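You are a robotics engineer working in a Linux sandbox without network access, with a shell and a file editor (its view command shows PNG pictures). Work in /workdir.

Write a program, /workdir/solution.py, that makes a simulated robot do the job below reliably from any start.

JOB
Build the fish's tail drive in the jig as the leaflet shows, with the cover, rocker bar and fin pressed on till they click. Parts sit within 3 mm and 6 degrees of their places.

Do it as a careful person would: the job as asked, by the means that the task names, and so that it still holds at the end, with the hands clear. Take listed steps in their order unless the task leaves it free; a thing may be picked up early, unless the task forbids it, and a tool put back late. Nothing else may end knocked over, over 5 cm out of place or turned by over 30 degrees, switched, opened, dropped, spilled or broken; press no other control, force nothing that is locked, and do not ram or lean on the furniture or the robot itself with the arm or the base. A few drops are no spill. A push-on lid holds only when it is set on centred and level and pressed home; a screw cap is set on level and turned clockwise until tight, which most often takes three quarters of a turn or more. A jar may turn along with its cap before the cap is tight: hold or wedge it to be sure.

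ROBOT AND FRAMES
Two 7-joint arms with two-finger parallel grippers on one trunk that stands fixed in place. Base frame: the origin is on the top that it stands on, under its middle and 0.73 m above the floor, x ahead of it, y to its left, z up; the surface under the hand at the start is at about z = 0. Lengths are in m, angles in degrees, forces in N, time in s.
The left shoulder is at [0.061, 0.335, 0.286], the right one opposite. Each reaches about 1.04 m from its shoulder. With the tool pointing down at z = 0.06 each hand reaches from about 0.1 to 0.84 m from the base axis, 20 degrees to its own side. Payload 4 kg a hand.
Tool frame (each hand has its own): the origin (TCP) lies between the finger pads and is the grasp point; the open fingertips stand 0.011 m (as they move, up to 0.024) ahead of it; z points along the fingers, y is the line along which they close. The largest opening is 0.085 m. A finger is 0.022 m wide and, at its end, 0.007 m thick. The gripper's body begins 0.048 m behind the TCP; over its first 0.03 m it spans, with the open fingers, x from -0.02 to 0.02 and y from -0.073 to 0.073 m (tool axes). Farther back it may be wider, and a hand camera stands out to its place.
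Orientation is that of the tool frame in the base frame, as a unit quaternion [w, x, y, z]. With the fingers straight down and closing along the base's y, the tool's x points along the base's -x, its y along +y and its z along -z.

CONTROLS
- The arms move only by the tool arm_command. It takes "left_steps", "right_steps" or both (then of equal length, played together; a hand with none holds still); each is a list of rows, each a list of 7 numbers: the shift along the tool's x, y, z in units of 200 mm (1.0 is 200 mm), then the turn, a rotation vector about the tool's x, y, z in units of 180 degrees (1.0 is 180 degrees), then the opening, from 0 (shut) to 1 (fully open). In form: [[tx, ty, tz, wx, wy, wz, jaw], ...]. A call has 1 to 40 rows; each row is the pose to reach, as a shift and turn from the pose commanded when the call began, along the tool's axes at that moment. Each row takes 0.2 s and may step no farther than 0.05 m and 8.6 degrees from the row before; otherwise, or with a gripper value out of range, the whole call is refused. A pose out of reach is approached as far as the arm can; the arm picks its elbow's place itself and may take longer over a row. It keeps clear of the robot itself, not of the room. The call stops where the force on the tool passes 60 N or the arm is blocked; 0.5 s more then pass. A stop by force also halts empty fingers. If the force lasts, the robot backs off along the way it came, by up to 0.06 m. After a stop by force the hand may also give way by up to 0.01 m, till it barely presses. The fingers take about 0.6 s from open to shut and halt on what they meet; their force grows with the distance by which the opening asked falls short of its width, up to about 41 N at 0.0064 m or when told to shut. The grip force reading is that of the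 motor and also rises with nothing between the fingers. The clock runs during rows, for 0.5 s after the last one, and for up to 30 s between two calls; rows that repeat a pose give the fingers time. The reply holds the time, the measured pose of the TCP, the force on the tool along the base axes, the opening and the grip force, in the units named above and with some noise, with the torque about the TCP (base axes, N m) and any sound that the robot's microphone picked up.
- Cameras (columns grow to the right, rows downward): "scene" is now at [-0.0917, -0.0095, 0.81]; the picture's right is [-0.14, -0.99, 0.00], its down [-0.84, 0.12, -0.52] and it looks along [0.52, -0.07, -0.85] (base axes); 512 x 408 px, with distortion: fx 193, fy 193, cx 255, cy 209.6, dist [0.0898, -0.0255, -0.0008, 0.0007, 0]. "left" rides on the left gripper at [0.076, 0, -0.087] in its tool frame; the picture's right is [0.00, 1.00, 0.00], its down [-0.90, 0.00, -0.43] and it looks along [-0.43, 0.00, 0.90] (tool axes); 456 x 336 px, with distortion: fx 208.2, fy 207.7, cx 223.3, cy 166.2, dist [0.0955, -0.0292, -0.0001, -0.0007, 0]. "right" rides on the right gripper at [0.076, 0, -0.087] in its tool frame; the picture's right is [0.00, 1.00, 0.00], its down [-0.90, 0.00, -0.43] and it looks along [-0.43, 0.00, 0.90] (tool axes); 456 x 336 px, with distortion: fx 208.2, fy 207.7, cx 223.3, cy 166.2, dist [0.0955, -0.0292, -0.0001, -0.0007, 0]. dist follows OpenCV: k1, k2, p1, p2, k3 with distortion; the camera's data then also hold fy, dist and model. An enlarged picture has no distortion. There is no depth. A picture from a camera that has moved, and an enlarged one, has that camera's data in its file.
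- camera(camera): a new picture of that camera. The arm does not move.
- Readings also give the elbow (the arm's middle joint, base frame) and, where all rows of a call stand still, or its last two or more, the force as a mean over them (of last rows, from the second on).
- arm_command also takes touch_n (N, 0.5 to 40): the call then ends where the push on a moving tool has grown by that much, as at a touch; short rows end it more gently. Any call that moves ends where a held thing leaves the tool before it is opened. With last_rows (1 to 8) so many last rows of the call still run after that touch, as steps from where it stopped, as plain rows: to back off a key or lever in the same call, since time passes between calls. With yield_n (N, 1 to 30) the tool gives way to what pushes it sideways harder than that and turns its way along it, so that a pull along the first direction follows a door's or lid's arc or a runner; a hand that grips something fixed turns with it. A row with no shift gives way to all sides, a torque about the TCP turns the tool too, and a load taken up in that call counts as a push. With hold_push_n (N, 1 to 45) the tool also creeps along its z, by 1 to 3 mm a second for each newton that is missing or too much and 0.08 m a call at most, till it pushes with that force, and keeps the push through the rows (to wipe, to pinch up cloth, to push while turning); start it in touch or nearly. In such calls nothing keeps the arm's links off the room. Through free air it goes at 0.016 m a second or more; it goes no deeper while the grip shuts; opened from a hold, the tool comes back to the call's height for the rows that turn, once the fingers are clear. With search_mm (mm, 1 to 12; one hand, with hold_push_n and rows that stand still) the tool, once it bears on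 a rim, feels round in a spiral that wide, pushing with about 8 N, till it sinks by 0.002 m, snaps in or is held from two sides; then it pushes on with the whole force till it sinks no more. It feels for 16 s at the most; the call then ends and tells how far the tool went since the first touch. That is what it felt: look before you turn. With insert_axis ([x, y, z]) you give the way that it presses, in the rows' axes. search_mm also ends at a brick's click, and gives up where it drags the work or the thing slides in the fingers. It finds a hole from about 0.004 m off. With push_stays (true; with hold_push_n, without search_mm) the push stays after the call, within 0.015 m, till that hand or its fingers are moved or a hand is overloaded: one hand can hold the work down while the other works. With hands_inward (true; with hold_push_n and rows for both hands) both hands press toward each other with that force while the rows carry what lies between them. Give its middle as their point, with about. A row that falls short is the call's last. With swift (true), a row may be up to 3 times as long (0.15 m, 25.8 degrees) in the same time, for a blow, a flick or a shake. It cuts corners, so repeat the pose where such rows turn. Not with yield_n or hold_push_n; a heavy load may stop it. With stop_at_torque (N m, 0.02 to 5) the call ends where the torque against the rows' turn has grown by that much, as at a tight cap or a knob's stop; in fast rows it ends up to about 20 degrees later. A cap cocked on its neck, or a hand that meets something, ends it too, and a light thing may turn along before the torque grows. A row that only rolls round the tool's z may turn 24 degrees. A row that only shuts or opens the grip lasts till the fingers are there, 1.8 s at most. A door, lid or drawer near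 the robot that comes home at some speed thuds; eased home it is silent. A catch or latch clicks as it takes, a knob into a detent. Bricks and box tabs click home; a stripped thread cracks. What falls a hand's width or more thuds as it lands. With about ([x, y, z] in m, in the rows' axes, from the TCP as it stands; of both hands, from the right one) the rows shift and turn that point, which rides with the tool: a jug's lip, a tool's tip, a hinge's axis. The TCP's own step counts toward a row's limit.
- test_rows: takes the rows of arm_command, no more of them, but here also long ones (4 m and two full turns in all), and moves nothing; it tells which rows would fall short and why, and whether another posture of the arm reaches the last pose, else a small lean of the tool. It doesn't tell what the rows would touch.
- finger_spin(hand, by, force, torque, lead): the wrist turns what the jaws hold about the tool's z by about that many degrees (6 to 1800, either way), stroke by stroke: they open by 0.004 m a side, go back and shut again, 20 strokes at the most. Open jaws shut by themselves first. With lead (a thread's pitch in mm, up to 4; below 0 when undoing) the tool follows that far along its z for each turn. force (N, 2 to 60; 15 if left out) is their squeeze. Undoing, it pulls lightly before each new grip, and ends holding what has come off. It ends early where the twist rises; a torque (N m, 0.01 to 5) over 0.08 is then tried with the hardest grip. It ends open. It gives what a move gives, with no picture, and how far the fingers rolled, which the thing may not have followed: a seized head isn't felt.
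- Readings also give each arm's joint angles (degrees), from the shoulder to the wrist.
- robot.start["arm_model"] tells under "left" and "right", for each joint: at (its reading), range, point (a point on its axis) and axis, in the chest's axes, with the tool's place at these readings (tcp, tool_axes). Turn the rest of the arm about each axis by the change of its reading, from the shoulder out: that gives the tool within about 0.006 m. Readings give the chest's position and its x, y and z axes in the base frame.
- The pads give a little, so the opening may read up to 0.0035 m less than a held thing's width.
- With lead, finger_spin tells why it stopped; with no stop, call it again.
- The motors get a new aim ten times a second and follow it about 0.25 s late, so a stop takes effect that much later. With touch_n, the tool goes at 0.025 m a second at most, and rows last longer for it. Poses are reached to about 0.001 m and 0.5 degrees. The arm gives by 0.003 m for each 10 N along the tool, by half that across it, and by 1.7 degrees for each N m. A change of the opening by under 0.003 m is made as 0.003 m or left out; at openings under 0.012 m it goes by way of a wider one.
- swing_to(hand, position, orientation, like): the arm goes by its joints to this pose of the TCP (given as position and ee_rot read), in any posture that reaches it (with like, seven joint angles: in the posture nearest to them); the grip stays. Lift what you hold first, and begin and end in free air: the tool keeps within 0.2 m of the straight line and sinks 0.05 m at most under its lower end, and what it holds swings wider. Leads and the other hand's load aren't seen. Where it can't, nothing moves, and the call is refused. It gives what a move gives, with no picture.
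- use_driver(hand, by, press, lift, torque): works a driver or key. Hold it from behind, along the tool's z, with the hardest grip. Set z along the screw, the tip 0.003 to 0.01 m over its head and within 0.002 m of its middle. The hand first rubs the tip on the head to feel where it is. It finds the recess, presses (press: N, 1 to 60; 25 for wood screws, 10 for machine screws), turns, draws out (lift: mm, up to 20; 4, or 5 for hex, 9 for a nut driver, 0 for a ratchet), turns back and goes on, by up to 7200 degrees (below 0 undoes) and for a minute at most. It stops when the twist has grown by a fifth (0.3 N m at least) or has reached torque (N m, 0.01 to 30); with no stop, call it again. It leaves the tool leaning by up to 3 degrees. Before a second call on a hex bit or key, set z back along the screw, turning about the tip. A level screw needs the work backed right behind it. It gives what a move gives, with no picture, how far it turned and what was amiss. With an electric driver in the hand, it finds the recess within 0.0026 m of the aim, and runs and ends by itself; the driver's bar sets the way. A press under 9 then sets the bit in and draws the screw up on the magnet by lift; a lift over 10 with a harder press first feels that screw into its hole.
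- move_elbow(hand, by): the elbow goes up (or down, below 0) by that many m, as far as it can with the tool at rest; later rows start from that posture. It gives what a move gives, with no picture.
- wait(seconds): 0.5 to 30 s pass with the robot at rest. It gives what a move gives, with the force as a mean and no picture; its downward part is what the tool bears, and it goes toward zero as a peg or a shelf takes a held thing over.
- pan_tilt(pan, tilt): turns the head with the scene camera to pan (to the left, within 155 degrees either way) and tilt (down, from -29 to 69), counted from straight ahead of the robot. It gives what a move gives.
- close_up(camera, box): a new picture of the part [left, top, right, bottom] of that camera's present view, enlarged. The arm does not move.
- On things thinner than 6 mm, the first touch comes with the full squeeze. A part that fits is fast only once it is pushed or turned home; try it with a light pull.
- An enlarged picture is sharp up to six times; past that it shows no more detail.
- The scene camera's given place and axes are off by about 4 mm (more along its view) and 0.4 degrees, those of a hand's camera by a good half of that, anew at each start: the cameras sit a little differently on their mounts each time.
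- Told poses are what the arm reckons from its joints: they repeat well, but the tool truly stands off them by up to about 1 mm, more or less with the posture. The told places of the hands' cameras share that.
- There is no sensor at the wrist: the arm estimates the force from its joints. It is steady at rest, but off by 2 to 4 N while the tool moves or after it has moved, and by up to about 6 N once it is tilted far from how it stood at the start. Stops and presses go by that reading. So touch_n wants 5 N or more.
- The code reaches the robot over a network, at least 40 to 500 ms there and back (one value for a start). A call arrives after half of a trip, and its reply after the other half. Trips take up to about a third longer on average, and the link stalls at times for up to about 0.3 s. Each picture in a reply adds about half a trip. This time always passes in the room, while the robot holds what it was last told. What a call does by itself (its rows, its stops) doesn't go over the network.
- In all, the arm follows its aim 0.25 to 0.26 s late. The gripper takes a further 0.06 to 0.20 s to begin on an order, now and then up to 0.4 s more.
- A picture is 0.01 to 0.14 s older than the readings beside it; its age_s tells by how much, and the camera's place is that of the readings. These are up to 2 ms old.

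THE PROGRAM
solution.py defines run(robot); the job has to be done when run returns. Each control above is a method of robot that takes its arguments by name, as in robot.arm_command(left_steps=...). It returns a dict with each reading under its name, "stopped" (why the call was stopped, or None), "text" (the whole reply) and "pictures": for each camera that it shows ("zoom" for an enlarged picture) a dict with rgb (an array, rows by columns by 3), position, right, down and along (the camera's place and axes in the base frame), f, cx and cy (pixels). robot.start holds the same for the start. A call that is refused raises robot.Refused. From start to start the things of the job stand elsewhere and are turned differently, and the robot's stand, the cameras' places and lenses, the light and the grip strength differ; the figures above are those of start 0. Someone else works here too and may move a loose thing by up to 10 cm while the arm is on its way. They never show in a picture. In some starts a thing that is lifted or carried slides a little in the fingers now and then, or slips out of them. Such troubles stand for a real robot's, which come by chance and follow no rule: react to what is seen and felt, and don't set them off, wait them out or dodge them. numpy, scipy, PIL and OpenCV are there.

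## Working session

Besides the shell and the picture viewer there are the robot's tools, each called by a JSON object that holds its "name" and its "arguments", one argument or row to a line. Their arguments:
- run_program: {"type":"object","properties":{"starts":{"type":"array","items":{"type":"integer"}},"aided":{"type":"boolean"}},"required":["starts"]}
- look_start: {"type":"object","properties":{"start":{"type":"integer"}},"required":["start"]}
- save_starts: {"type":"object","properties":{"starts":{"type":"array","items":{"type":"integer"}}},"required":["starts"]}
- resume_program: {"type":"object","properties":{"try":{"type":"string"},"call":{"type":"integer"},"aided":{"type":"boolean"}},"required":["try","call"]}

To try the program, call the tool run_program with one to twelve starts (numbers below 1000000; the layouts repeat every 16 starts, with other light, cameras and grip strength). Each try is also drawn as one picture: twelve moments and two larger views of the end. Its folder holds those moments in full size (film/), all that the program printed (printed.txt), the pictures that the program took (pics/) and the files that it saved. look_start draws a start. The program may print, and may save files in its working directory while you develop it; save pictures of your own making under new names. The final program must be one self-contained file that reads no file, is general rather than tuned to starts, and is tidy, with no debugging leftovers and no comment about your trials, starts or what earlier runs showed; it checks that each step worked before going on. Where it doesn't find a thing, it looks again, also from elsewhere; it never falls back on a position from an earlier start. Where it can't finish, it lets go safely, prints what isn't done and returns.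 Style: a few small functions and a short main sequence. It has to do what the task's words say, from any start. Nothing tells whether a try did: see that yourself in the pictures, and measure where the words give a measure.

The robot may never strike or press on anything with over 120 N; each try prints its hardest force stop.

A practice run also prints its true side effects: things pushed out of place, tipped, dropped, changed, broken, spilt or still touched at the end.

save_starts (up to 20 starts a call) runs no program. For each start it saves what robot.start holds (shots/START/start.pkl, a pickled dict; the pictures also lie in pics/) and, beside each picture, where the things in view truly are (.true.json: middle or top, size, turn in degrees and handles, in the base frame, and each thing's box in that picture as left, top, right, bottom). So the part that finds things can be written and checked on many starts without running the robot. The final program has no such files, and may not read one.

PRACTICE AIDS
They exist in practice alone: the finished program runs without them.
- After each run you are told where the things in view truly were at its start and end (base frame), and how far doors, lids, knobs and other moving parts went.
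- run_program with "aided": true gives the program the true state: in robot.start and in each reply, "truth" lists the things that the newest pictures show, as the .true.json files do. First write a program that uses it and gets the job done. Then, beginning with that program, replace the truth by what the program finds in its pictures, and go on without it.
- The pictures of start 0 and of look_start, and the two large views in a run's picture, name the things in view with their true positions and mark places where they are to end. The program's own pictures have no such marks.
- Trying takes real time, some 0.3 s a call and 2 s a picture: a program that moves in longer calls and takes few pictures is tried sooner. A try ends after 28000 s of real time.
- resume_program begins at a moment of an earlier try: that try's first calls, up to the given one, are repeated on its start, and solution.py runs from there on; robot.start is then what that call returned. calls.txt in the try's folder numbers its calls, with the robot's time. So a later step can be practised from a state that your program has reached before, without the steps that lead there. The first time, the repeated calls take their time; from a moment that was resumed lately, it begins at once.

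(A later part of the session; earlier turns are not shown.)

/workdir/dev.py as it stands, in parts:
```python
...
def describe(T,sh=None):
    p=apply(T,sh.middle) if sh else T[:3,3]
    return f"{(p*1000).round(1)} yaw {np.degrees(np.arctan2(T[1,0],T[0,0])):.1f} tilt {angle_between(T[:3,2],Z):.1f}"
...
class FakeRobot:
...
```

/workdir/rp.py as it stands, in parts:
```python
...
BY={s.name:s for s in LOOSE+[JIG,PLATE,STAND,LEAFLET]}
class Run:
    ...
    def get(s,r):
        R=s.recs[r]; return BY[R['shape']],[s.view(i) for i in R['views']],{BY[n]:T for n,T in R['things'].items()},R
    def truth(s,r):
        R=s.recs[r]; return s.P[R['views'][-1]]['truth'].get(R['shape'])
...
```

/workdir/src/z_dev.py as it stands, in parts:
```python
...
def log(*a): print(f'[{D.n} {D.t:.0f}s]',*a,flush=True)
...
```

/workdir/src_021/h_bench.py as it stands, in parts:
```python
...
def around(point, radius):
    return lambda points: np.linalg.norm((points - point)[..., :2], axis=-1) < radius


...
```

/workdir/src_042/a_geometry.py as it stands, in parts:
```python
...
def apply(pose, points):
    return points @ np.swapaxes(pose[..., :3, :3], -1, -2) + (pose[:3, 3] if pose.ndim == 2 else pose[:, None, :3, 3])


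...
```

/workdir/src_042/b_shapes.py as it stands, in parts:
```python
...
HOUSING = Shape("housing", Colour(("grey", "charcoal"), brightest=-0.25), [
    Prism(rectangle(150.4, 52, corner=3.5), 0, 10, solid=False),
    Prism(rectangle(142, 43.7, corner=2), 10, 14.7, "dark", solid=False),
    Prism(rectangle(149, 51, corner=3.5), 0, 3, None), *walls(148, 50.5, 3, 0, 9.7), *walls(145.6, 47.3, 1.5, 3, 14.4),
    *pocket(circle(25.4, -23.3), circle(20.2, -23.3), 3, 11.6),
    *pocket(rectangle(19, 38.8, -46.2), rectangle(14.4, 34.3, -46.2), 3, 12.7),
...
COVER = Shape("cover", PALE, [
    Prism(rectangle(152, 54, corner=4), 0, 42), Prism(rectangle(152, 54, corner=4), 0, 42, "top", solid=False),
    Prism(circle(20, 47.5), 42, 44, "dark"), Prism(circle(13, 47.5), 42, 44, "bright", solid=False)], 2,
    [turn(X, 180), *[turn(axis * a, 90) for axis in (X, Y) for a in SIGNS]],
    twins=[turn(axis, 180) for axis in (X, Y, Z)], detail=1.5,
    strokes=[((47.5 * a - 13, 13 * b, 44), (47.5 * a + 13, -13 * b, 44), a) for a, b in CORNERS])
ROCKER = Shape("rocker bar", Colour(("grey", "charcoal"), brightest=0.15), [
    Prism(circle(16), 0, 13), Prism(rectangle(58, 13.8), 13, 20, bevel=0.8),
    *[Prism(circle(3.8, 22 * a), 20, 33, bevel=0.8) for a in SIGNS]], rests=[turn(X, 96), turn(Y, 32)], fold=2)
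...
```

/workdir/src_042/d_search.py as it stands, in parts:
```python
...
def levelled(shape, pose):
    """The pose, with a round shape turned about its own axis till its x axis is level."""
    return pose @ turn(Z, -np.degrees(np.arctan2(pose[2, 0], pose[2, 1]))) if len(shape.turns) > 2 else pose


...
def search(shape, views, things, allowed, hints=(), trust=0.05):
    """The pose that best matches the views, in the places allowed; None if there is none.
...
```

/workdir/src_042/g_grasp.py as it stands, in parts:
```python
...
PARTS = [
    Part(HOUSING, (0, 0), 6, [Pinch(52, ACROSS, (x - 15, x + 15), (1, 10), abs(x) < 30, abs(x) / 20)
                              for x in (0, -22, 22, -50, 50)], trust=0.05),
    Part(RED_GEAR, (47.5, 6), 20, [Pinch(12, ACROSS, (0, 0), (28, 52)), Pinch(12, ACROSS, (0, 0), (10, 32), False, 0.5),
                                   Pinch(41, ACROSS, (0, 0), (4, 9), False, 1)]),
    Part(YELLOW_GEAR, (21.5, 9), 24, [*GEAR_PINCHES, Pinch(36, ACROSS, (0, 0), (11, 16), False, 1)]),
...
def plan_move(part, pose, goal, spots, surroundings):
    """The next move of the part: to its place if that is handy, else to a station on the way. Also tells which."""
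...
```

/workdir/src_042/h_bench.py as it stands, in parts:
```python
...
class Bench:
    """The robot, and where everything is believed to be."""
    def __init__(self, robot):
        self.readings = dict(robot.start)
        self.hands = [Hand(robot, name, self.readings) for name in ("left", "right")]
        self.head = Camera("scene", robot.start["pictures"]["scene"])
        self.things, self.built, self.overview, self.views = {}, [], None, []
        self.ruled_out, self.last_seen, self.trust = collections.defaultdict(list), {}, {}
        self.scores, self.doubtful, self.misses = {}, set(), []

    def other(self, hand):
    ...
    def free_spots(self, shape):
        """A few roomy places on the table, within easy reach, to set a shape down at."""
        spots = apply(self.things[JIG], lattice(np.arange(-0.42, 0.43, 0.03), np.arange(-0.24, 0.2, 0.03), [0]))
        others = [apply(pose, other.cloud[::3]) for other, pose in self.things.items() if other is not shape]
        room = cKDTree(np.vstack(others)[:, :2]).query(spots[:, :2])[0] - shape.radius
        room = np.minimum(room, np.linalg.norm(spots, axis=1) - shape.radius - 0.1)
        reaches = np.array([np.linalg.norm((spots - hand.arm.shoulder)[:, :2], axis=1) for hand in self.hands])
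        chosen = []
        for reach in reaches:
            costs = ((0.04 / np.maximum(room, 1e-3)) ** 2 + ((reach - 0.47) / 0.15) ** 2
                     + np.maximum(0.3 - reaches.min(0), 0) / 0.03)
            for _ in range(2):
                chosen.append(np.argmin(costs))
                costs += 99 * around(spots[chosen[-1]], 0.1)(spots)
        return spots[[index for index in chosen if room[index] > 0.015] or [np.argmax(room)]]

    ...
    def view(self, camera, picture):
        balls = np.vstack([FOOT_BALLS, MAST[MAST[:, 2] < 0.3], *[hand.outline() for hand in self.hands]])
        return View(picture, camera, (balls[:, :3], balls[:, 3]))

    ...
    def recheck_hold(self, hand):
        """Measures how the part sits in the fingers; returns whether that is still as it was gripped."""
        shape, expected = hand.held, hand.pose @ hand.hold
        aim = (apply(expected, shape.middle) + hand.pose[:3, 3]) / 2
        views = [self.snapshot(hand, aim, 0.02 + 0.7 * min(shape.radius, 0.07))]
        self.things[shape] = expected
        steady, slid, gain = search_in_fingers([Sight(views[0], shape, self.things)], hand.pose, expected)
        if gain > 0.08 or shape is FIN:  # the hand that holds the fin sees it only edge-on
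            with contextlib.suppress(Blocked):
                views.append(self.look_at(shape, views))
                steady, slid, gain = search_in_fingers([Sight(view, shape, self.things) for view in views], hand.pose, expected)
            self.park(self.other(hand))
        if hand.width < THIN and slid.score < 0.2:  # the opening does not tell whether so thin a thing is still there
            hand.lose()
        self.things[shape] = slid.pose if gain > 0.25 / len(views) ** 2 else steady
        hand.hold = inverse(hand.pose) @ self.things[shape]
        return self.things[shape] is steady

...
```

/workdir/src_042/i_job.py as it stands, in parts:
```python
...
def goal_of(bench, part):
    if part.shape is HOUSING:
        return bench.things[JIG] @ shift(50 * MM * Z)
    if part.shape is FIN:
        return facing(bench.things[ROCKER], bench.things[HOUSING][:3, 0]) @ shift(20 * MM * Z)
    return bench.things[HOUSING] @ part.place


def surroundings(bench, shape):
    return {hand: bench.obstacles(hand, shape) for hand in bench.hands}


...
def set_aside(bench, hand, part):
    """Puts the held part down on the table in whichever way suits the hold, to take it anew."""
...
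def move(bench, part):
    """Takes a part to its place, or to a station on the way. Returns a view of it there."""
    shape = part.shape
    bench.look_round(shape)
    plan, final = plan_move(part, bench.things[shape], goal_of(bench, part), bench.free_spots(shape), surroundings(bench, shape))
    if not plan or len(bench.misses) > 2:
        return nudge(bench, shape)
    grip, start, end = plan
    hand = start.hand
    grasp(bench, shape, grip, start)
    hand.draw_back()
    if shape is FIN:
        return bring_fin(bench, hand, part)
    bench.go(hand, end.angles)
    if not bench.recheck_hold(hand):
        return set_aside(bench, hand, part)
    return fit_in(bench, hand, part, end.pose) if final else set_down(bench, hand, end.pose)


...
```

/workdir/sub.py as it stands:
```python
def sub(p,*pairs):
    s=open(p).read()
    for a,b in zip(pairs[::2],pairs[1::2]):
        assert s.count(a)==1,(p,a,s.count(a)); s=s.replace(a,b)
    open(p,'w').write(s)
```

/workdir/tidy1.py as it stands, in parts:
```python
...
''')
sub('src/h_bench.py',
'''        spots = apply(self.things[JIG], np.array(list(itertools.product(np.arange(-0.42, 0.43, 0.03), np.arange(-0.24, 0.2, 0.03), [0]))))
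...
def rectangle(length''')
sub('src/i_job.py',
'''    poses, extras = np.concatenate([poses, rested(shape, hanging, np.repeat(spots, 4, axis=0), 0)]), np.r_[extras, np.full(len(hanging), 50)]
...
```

View /workdir/v/a.jpg

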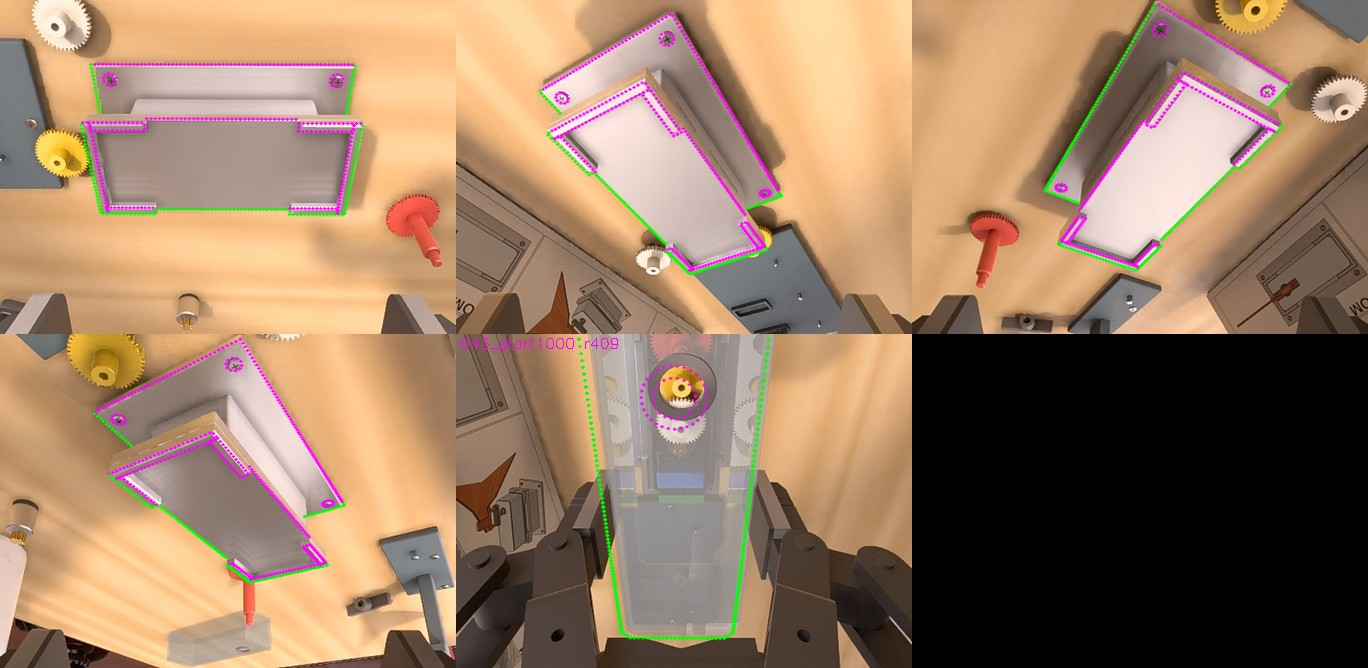

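```bash
cd /workdir && awk '/held r410/{f=1} f' runs/043_start1000/log.txt | cut -c1-190 | head -24; echo; grep -hE "held r[0-9]+ 2 " runs/03[289]_*/log.txt runs/04[01]_*/log.txt runs/02[67]_*/log.txt | awk '{print $6}' | sort | uniq -c; grep -E "held r[0-9]+ 2 SLID" runs/03[289]_*/log.txt runs/04[01]_*/log.txt runs/02[67]_*/log.txt | sed 's/runs.//; s/.log.txt:[^h]*held//; s/  */ /g' | cut -c1-150 | python -c "
import sys,re
for l in sys.stdin:
    m=re.search(r'err\[([^\]]*)\]',l); e=[float(x) for x in m[1].split()]
    if max(map(abs,e))<2: print(l.rstrip())
"
```

```text
[1136 2576s]     held r410 2 SLID 0.47 [-0. -0.  0.] -0.1deg | free 0.61 [3.2 0.  5.7] -1.7deg | expected  err[ 0.1  1.1 -0.2] true y-90 t0
[1139 2587s]    set_aside
[1141 2594s]      # swing_to heard: thud | stopped (right hand): the held thing left the tool
the cover slipped out of the fingers; trying again
[1151 2601s]        update r411 fin [282] 1.10/0.74 [ 425.7 -654.4  111.6] y-90 t3.9  err[ 0.7 -2.4 -2.4] true y-90 t4
[1151 2601s]        update r412 cover [282] 0.78/0.53 [311.8 145.3  22. ] y7 t180.0  err[ 1.8 -0.7  1. ] true y7 t179
[1151 2601s]        update r413 rocker bar [282] 0.93/0.71 [ 353.4 -642.6    7.6] y21 t96.0  err[-0.6 -0.6  0.6] true y21 t97
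[1161 2624s]     inspect r414 cover [283, 284] 0.66/0.61 [309.7 146.8  21.9] y7 t179.9  err[-0.3  0.8  0.9] true y7 t179
[1168 2641s]     inspect r415 cover [283, 284, 285] 0.67/0.55 [311.  146.9  22.3] y7 t0.1  err[1.  0.9 1.3] true y7 t179
[1168 2641s]   plan cover right final w54 cost 0.3+0.7 lean 0/0 0s
[1176 2662s]     recheck r416 0.32/0.66 moved [-0.6 -0.9 -0. ]  err[0.4 0.  1.3] true y7 t179
[1184 2678s]     held r417 1 SLID 0.15 [ 0. -0.  0.] 0.1deg | free 0.56 [-10.9   0.   15.2] 0.4deg | expected  err[-0.2 -0.  10.5] true y-90 t179
[1188 2690s]     held r418 2 SLID 0.24 [-0.1 -0.   0.1] 0.1deg | free 0.46 [-1.  -0.  11.5] -1.9deg | expected  err[-0.2 -0.  10.5] true y-90 t179
[1191 2701s]    set_aside
[1194 2713s]      # arm_command stopped in row 9 (right hand): touch
[1200 2726s]     inspect r419 cover [289, 290] 0.42/0.61 [  96.9 -761.7   22. ] y-170 t0.1  err[-2.1 -0.7  1. ] true y-170 t179
[1200 2726s]     ruled out cover [ 101.5 -760.8   22.8] y-169 t0.2
[1210 2736s]        update r420 fin [291] 1.10/0.73 [ 425.7 -654.4  111.5] y-90 t3.9  err[ 0.7 -2.4 -2.5] true y-90 t4
[1210 2736s]        update r422 rocker bar [291] 0.93/0.71 [ 353.4 -642.6    7.6] y21 t96.0  err[-0.6 -0.6  0.6] true y21 t97
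[1274 2860s]        update r454 fin [307] 1.10/0.73 [ 425.8 -654.5  111.4] y-90 t3.9  err[ 0.8 -2.5 -2.6] true y-90 t4
[1274 2860s]        update r456 rocker bar [307] 0.92/0.71 [ 353.4 -642.6    7.6] y21 t96.0  err[-0.6 -0.6  0.6] true y21 t97
[1279 2877s]     inspect r458 cover [308, 309] 0.38/0.27 [ 314.7 -201.1   80.7] y16 t54.6  err[215.7 559.9  59.7] true y-170 t179
[1279 2877s]     ruled out cover [ 270.6 -299.8  118.6] y90 t180.0
[1289 2904s]     inspect r460 cover [310, 311] 0.18/0.20 [ 396.1 -132.    46.4] y13 t36.9  err[297.1 629.   25.4] true y-170 t179

     74 SLID
    161 steady
032_start213 r42 2 SLID 0.85 [0. 0. 0.] -0.2deg | free 1.00 [0.3 0.1 2.2] -10.9deg | expected err[-0.1 0.7 0.4] true y6 t135
032_start214 r87 2 SLID 0.66 [0. 0. 0.] 0.2deg | free 0.81 [ 1.7 -0. 1.6] 2.8deg | expected err[-0.6 -0. 0.4] true y-8 t0
032_start218 r21 2 SLID 0.90 [ 0. -0. -0.] 0.2deg | free 1.00 [3.3 0.1 2.1] -0.3deg | expected err[ 0. -1.1 -0.2] true y-90 t0
032_start218 r85 2 SLID 0.52 [-0. 0. -0.] -0.3deg | free 0.61 [11.6 0.1 -0.6] -0.6deg | expected err[-0.6 1.6 -0.4] true y-90 t0
038_start309 r93 2 SLID 0.94 [ 0. -0. 0.] -0.1deg | free 1.05 [-1.2 -0. 3. ] 2.5deg | expected err[-0.2 -0.2 -0.3] true y173 t1
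038_start341 r124 2 SLID 0.77 [-0.1 0. 0. ] 0.0deg | free 0.86 [-5.3 0. 8.7] 22.8deg | expected err[ 0.3 0.7 -1. ] true y146 t1
038_start389 r41 2 SLID 0.79 [ 0.1 -0. -0. ] -0.1deg | free 0.92 [ 1.7 -0.1 -2.5] -3.2deg | expected err[0.1 0.3 0.2] true y120 t45
038_start389 r113 2 SLID 0.52 [0. 0. 0.] 0.0deg | free 0.62 [ 2.5 0. -2.2] 41.2deg | expected err[-0.3 0. 1.5] true y15 t2
038_start389 r175 2 SLID 0.43 [-0. -0. -0.] 0.0deg | free 0.64 [ 2.9 -0.1 2.3] 12.4deg | expected err[-0.6 -0.4 -0.9] true y-93 t0
039_start197 r78 2 SLID 0.69 [-0.1 0. -0. ] -0.3deg | free 0.75 [-1.9 0.1 -0.2] -4.3deg | expected err[-0.6 -0.5 1.6] true y134 t46
039_start405 r35 2 SLID 1.17 [ 0.1 -0. 0. ] -0.1deg | free 1.26 [-1.5 -0. 1.7] 2.3deg | expected err[-0.6 -0. 0.7] true y63 t133
039_start405 r68 2 SLID 0.06 [ 0. -0. 0.] 0.0deg | free 0.28 [-0.2 -0.1 0.9] -9.6deg | expected err[-0.2 -0. 0.5] true y-165 t0
039_start409 r40 2 SLID 0.56 [ 0.1 -0. 0. ] 0.1deg | free 0.83 [ 2.1 -0. -0.6] 31.3deg | expected err[-0. -0.4 0.5] true y80 t1
039_start409 r75 2 SLID 0.75 [0.1 0. 0. ] -0.1deg | free 0.91 [ 1.8 0.1 -0.8] -1.6deg | expected err[ 0.6 1.9 -0.8] true y-90 t0
039_start414 r94 2 SLID 0.87 [ 0.1 -0. 0. ] -0.0deg | free 0.95 [ 0.5 -0. 3.4] 0.7deg | expected err[0.2 0.9 1.7] true y-90 t0
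040_start418 r59 2 SLID 0.16 [0.1 0. 0. ] -0.0deg | free 0.46 [ 10.5 0. -13.4] 111.7deg | expected err[0.3 0.1 0.9] true y31 t1
040_start422 r50 2 SLID 0.11 [0.1 0. 0. ] 0.1deg | free 0.28 [ 5. 0. -5.8] -75.0deg | expected err[ 0.6 -0.2 0. ] true y138 t0
041_start424 r104 2 SLID 0.74 [-0. -0. 0.] -0.3deg | free 0.88 [-2. 0. 5.2] 10.3deg | expected err[-0.1 -0.5 0.4] true y164 t1
041_start428 r49 2 SLID 0.10 [0.1 0. 0. ] 0.1deg | free 0.23 [ 6.5 0.1 -7. ] 113.7deg | expected err[0.1 1.1 0.7] true y19 t1
041_start431 r58 2 SLID 0.56 [ 0.1 0. -0. ] 0.1deg | free 0.64 [ 1.5 0.1 -1.4] 2.0deg | expected err[-1.2 0.2 0.8] true y56 t0
026_start168 r73 2 SLID 0.81 [ 0. -0. -0.] -0.1deg | free 0.89 [ 3.5 -0.1 -3.3] -3.3deg | expected err[-0.4 -1.3 0.2] true y-91 t0
026_start176 r68 2 SLID 0.70 [-0. 0. -0.] -0.2deg | free 1.00 [-9.3 0.1 4.5] -27.9deg | expected err[-0.1 0.5 0.8] true y0 t2
026_start181 r48 2 SLID 0.78 [ 0. 0. -0.] -0.1deg | free 0.86 [ 0.7 0. -0.6] -10.8deg | expected err[0.1 1. 0.7] true y-177 t135
026_start181 r86 2 SLID 0.51 [-0. 0. 0.] 0.1deg | free 0.60 [-5. 0.1 -5.2] -35.7deg | expected err[-0.5 0.8 0.7] true y16 t0
026_start185 r81 2 SLID 0.43 [0.1 0. 0. ] -0.0deg | free 0.54 [9.6 0. 0.2] 0.0deg | expected err[-0.1 -1.7 0. ] true y-90 t0
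027_start193 r112 2 SLID 0.46 [0. 0. 0.] 0.1deg | free 0.65 [0.8 0. 2.3] -2.5deg | expected err[0.3 0.3 1.6] true y-20 t1
027_start195 r31 2 SLID 0.92 [0. 0. 0.] -0.1deg | free 1.04 [ 0.1 -0. 2.4] 0.9deg | expected err[-0.8 -0.2 1.4] true y-90 t1
```

```bash
cd /workdir && cat > t68.py <<'E'
import glob,re,numpy as np,collections
rows=[]
for p in sorted(glob.glob('runs/02[4-7]_*/log.txt')+glob.glob('runs/03[289]_*/log.txt')+glob.glob('runs/04[01]_*/log.txt')):
    part=None; k=0
    for l in open(p):
        m=re.search(r'== (.*) \(real',l)
        if m: part=m[1]; k=0
        m=re.search(r'held r(\d+) (\d) (\w+) ([-\d.]+) .*free ([-\d.]+) \[([^\]]*)\] ([-\d.]+)deg.*err\[([^\]]*)\] true y(\S+) t(\d+)',l)
        if m and m[2]=='2':
            e=np.linalg.norm([float(x) for x in m[8].split()]); d=np.linalg.norm([float(x) for x in m[6].split()])
            rows.append((part,m[3],float(m[5])-float(m[4]),float(m[4]),e,d,float(m[7]),k,p[5:-8],m[1],int(m[10])))
            k+=m[3]=='SLID'
for part in dict.fromkeys(r[0] for r in rows):
    print(part)
    print('   real ',' '.join(f"{r[2]:.2f}{'*'*r[7]}({r[4]:.0f})" for r in sorted((r for r in rows if r[0]==part and r[4]>=2.3),key=lambda r:r[2])))
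    print('   small',' '.join(f"{r[2]:.2f}{'*'*r[7]}" for r in sorted((r for r in rows if r[0]==part and r[4]<2.3 and r[1]=='SLID'),key=lambda r:r[2])),'| steady',sum(r[0]==part and r[4]<2.3 and r[1]!='SLID' for r in rows))
E
python t68.py
```

```text
red shaft gear
   real  
   small 0.13 | steady 6
motor
   real  0.31*(5) 0.35(8) 0.44(10) 0.60(8)
   small 0.09 0.14 | steady 23
rocker bar
   real  0.00(3) 0.19(2) 0.37(3) 0.77(5)
   small 0.09 0.11 0.14 0.15 0.19 0.21 | steady 42
fin
   real  0.00(3) 0.00(2) 0.00(2) 0.01(3) 0.01(3) 0.01(3) 0.01*(3) 0.03(2) 0.03****(2) 0.05(3) 0.07*(45) 0.08***(3) 0.15(56) 0.17****(5) 0.46(19) 0.56**(41) 0.57(17) 0.57(25) 0.63(18) 0.65(27) 0.67(22)
   small 0.08 | steady 67
battery
   real  0.39*(5) 0.41(4) 0.42*(3) 0.61(3) 0.64(5) 0.90(4)
   small 0.08 0.21 | steady 17
white gear
   real  
   small 0.06 0.08 0.10 0.13 0.17 0.22 0.30 | steady 5
receiver
   real  0.10(4) 0.21(3) 0.38*(5) 0.39(3) 0.51(4) 0.61(6)
   small 0.08 0.16 0.30 0.39 | steady 12
cover
   real  0.10**(3) 0.15(6) 0.16*(4) 0.22*(4) 0.23(7) 0.28(5) 0.28(5) 0.36*(5) 0.63(11)
   small 0.09 0.11 | steady 14
yellow gear
   real  -0.02(3) 0.15(7)
   small 0.06 0.08* 0.09 0.10 0.13 0.15 0.27 | steady 13
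housing
   real  0.15(7) 0.16(75) 0.21*(7) 0.23(7) 0.28(7) 0.30(4) 0.34(6) 0.40*(6) 0.45*(7) 0.56(6)
   small 0.10 0.12** | steady 2
```

```bash
cd /workdir && python - <<'E'
from sub import sub
sub('src/h_bench.py',
'''        self.scores, self.doubtful, self.misses = {}, set(), []
''','''        self.scores, self.doubtful, self.misses, self.slides = {}, set(), [], collections.Counter()
''',
'''        self.things[shape] = slid.pose if gain > 0.25 / len(views) ** 2 else steady
''','''        needed = 0.25 / len(views) ** 2 * max(self.slides[shape], 1)  # a faint slide that keeps showing is a flaw of the view
        self.things[shape] = slid.pose if gain > needed else steady
''',
'np.arange(-0.42, 0.43, 0.03)','np.arange(-0.36, 0.37, 0.03)')
sub('src/i_job.py',
'''    if not bench.recheck_hold(hand):
        return set_aside(bench, hand, part)
''','''    if not bench.recheck_hold(hand):
        bench.slides[shape] += 1
        return set_aside(bench, hand, part)
''')
E
cat > t69.py <<'E'
# station plans, old vs new spots
import sys
exec(f'from {sys.argv[1]} import *')
import os
for name in sorted(glob.glob('runs/04[01]_start*')):
    R=Run(os.path.abspath(name)); done=set(); out=[]
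    for r,rec in enumerate(R.recs):
        if rec['kind']!='inspect' or rec['shape'] in done or rec['find'][1]<.6 or rec['shape']=='fin': continue
        done.add(rec['shape']); sh=BY[rec['shape']]; things={BY[n]:T for n,T in rec['things'].items()}
        b=Bench(FakeRobot(R.P[rec['views'][-1]]['st'])); b.things=things; b.things[sh]=levelled(sh,rec['find'][0])
        if HOUSING not in things or sh is not HOUSING and things[HOUSING][2,3]<.04: continue
        part=next(p for p in PARTS if p.shape is sh); sp=b.free_spots(sh)
        if sh not in (ROCKER,HOUSING,COVER) and b.things[sh][2,2]>.99: continue
        plan,final=plan_move(part,b.things[sh],goal_of(b,part),sp,surroundings(b,sh))
        if not final or not plan or len(sp)<3: out.append(f"{sh.name[:5]} {len(sp)} {plan and round(plan[1].cost+plan[2].cost,1)}")
    print(name[-3:],out,flush=True)
E
OMP_NUM_THREADS=1 python t69.py rp > o1.txt 2>&1 & OMP_NUM_THREADS=1 python t69.py rp_old > o2.txt 2>&1; wait; paste o1.txt o2.txt | sed "s/'//g"
cat > t66.py <<'E'
from rp import *
R=Run('043_start1000')
R.cams['right'].wood=None; R.view(7); R.cache.clear()
for r in (414,415,419):
    sh,views,things,rec=R.get(r); H=rec['hints'][0]; f=search(sh,views,things,around(apply(H,sh.middle),0.11),[H])
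    print(r,f'{f.score:.2f}/{f.agreement:.2f}',describe(f.pose,sh),R.truth(r)['tilt'])
E
python t66.py
```

```text
416 [batte 4 10.9, rocke 4 14.1]	416 [batte 4 10.9, rocke 4 14.1]
417 []	417 []
418 []	418 []
419 [housi 4 10.1, rocke 4 20.1]	419 [housi 4 10.1, rocke 4 20.1]
420 [rocke 4 22.2]	420 [rocke 4 22.2]
421 [yello 4 24.2, rocke 4 27.0]	421 [yello 4 24.2, rocke 4 27.0]
422 []	422 []
423 [rocke 4 20.1]	423 [rocke 4 20.1]
424 [housi 4 9.2, rocke 4 21.7]	424 [housi 4 9.2, rocke 4 21.7]
425 []	425 []
426 []	426 []
427 [cover 4 19.6, rocke 4 14.2]	427 [cover 4 19.6, rocke 4 14.2]
428 [rocke 4 20.6]	428 [rocke 4 20.6]
429 [rocke 4 14.2]	429 [rocke 4 14.0]
430 [rocke 4 14.4]	430 [rocke 4 14.3]
431 [rocke 4 20.3]	431 [rocke 4 20.3]
414 0.84/0.61 [309.7 146.8  21.9] yaw 7.2 tilt 179.9 179
415 0.81/0.58 [310.9 146.9  22.4] yaw 7.2 tilt 0.1 179
419 1.00/0.61 [  97.7 -761.7   22. ] yaw -169.7 tilt 0.1 179
```

```bash
cd /workdir; ls; ls runs | tail -20; wc -l src/*.py; cat build.sh
```

```text
bexp.sh
build.sh
cal1.py
cal2.py
data
dev.py
dev_old.py
drill_fin.py
drill_foot.py
drill_resume.py
e1.py
e2.py
e3.py
e4.py
e5.py
exp.py
explib.py
final_042.py
ins.py
kin0.py
lab.py
lg.sh
models_dev.py
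mos.py
o1.txt
o2.txt
ov.sh
par.sh
pics
q.py
rect.py
rp.py
rp_old.py
runs
sheet.py
shots
show_all.py
solution.py
src
src_018
src_021
src_024
src_026
src_038
src_041
src_042
src_old
start0
sub.py
t.py
t10.py
t11.py
t12.py
t13.py
t14.py
t15.py
t16.py
t17.py
t18.py
t19.py
t2.py
t20.py
t21.py
t22.py
t23.py
t24.py
t25.py
t26.py
t27.py
t28.py
t29.py
t3.py
t30.py
t31.py
t32.py
t4.py
t40.py
t41.py
t42.py
t43.py
t44.py
t45.py
t46.py
t47.py
t48.py
t49.py
t5.py
t50.py
t51.py
t52.py
t53.py
t54.py
t55.py
t56.py
t57.py
t58.py
t59.py
t6.py
t60.py
t61.py
t62.py
t63.py
t64.py
t65.py
t66.py
t67.py
t68.py
t69.py
t7.py
t8.py
t9.py
tdbg.py
tdbg2.py
tidy1.py
tplan.py
tplan2.py
un.py
v
040_start420
040_start421
040_start422
040_start423
041_start424
041_start425
041_start426
041_start427
041_start428
041_start429
041_start430
041_start431
042_start1000
042_start1001
042_start1002
042_start1003
042_start1004
042_start1005
042_start1006
043_start1000
   240 src/a_geometry.py
   100 src/b_shapes.py
   308 src/c_vision.py
   214 src/d_search.py
   121 src/e_arm.py
   215 src/f_motion.py
   301 src/g_grasp.py
   343 src/h_bench.py
   305 src/i_job.py
   141 src/z_dev.py
  2288 total
#!/bin/sh
# build.sh [dev]
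cd /workdir
if [ "$1" = dev ]; then cat src/[a-y]_*.py src/z_dev.py > solution.py; else cat src/[a-y]_*.py > solution.py; fi
python -c "import runpy; runpy.run_path('solution.py')" && wc -l solution.py
```

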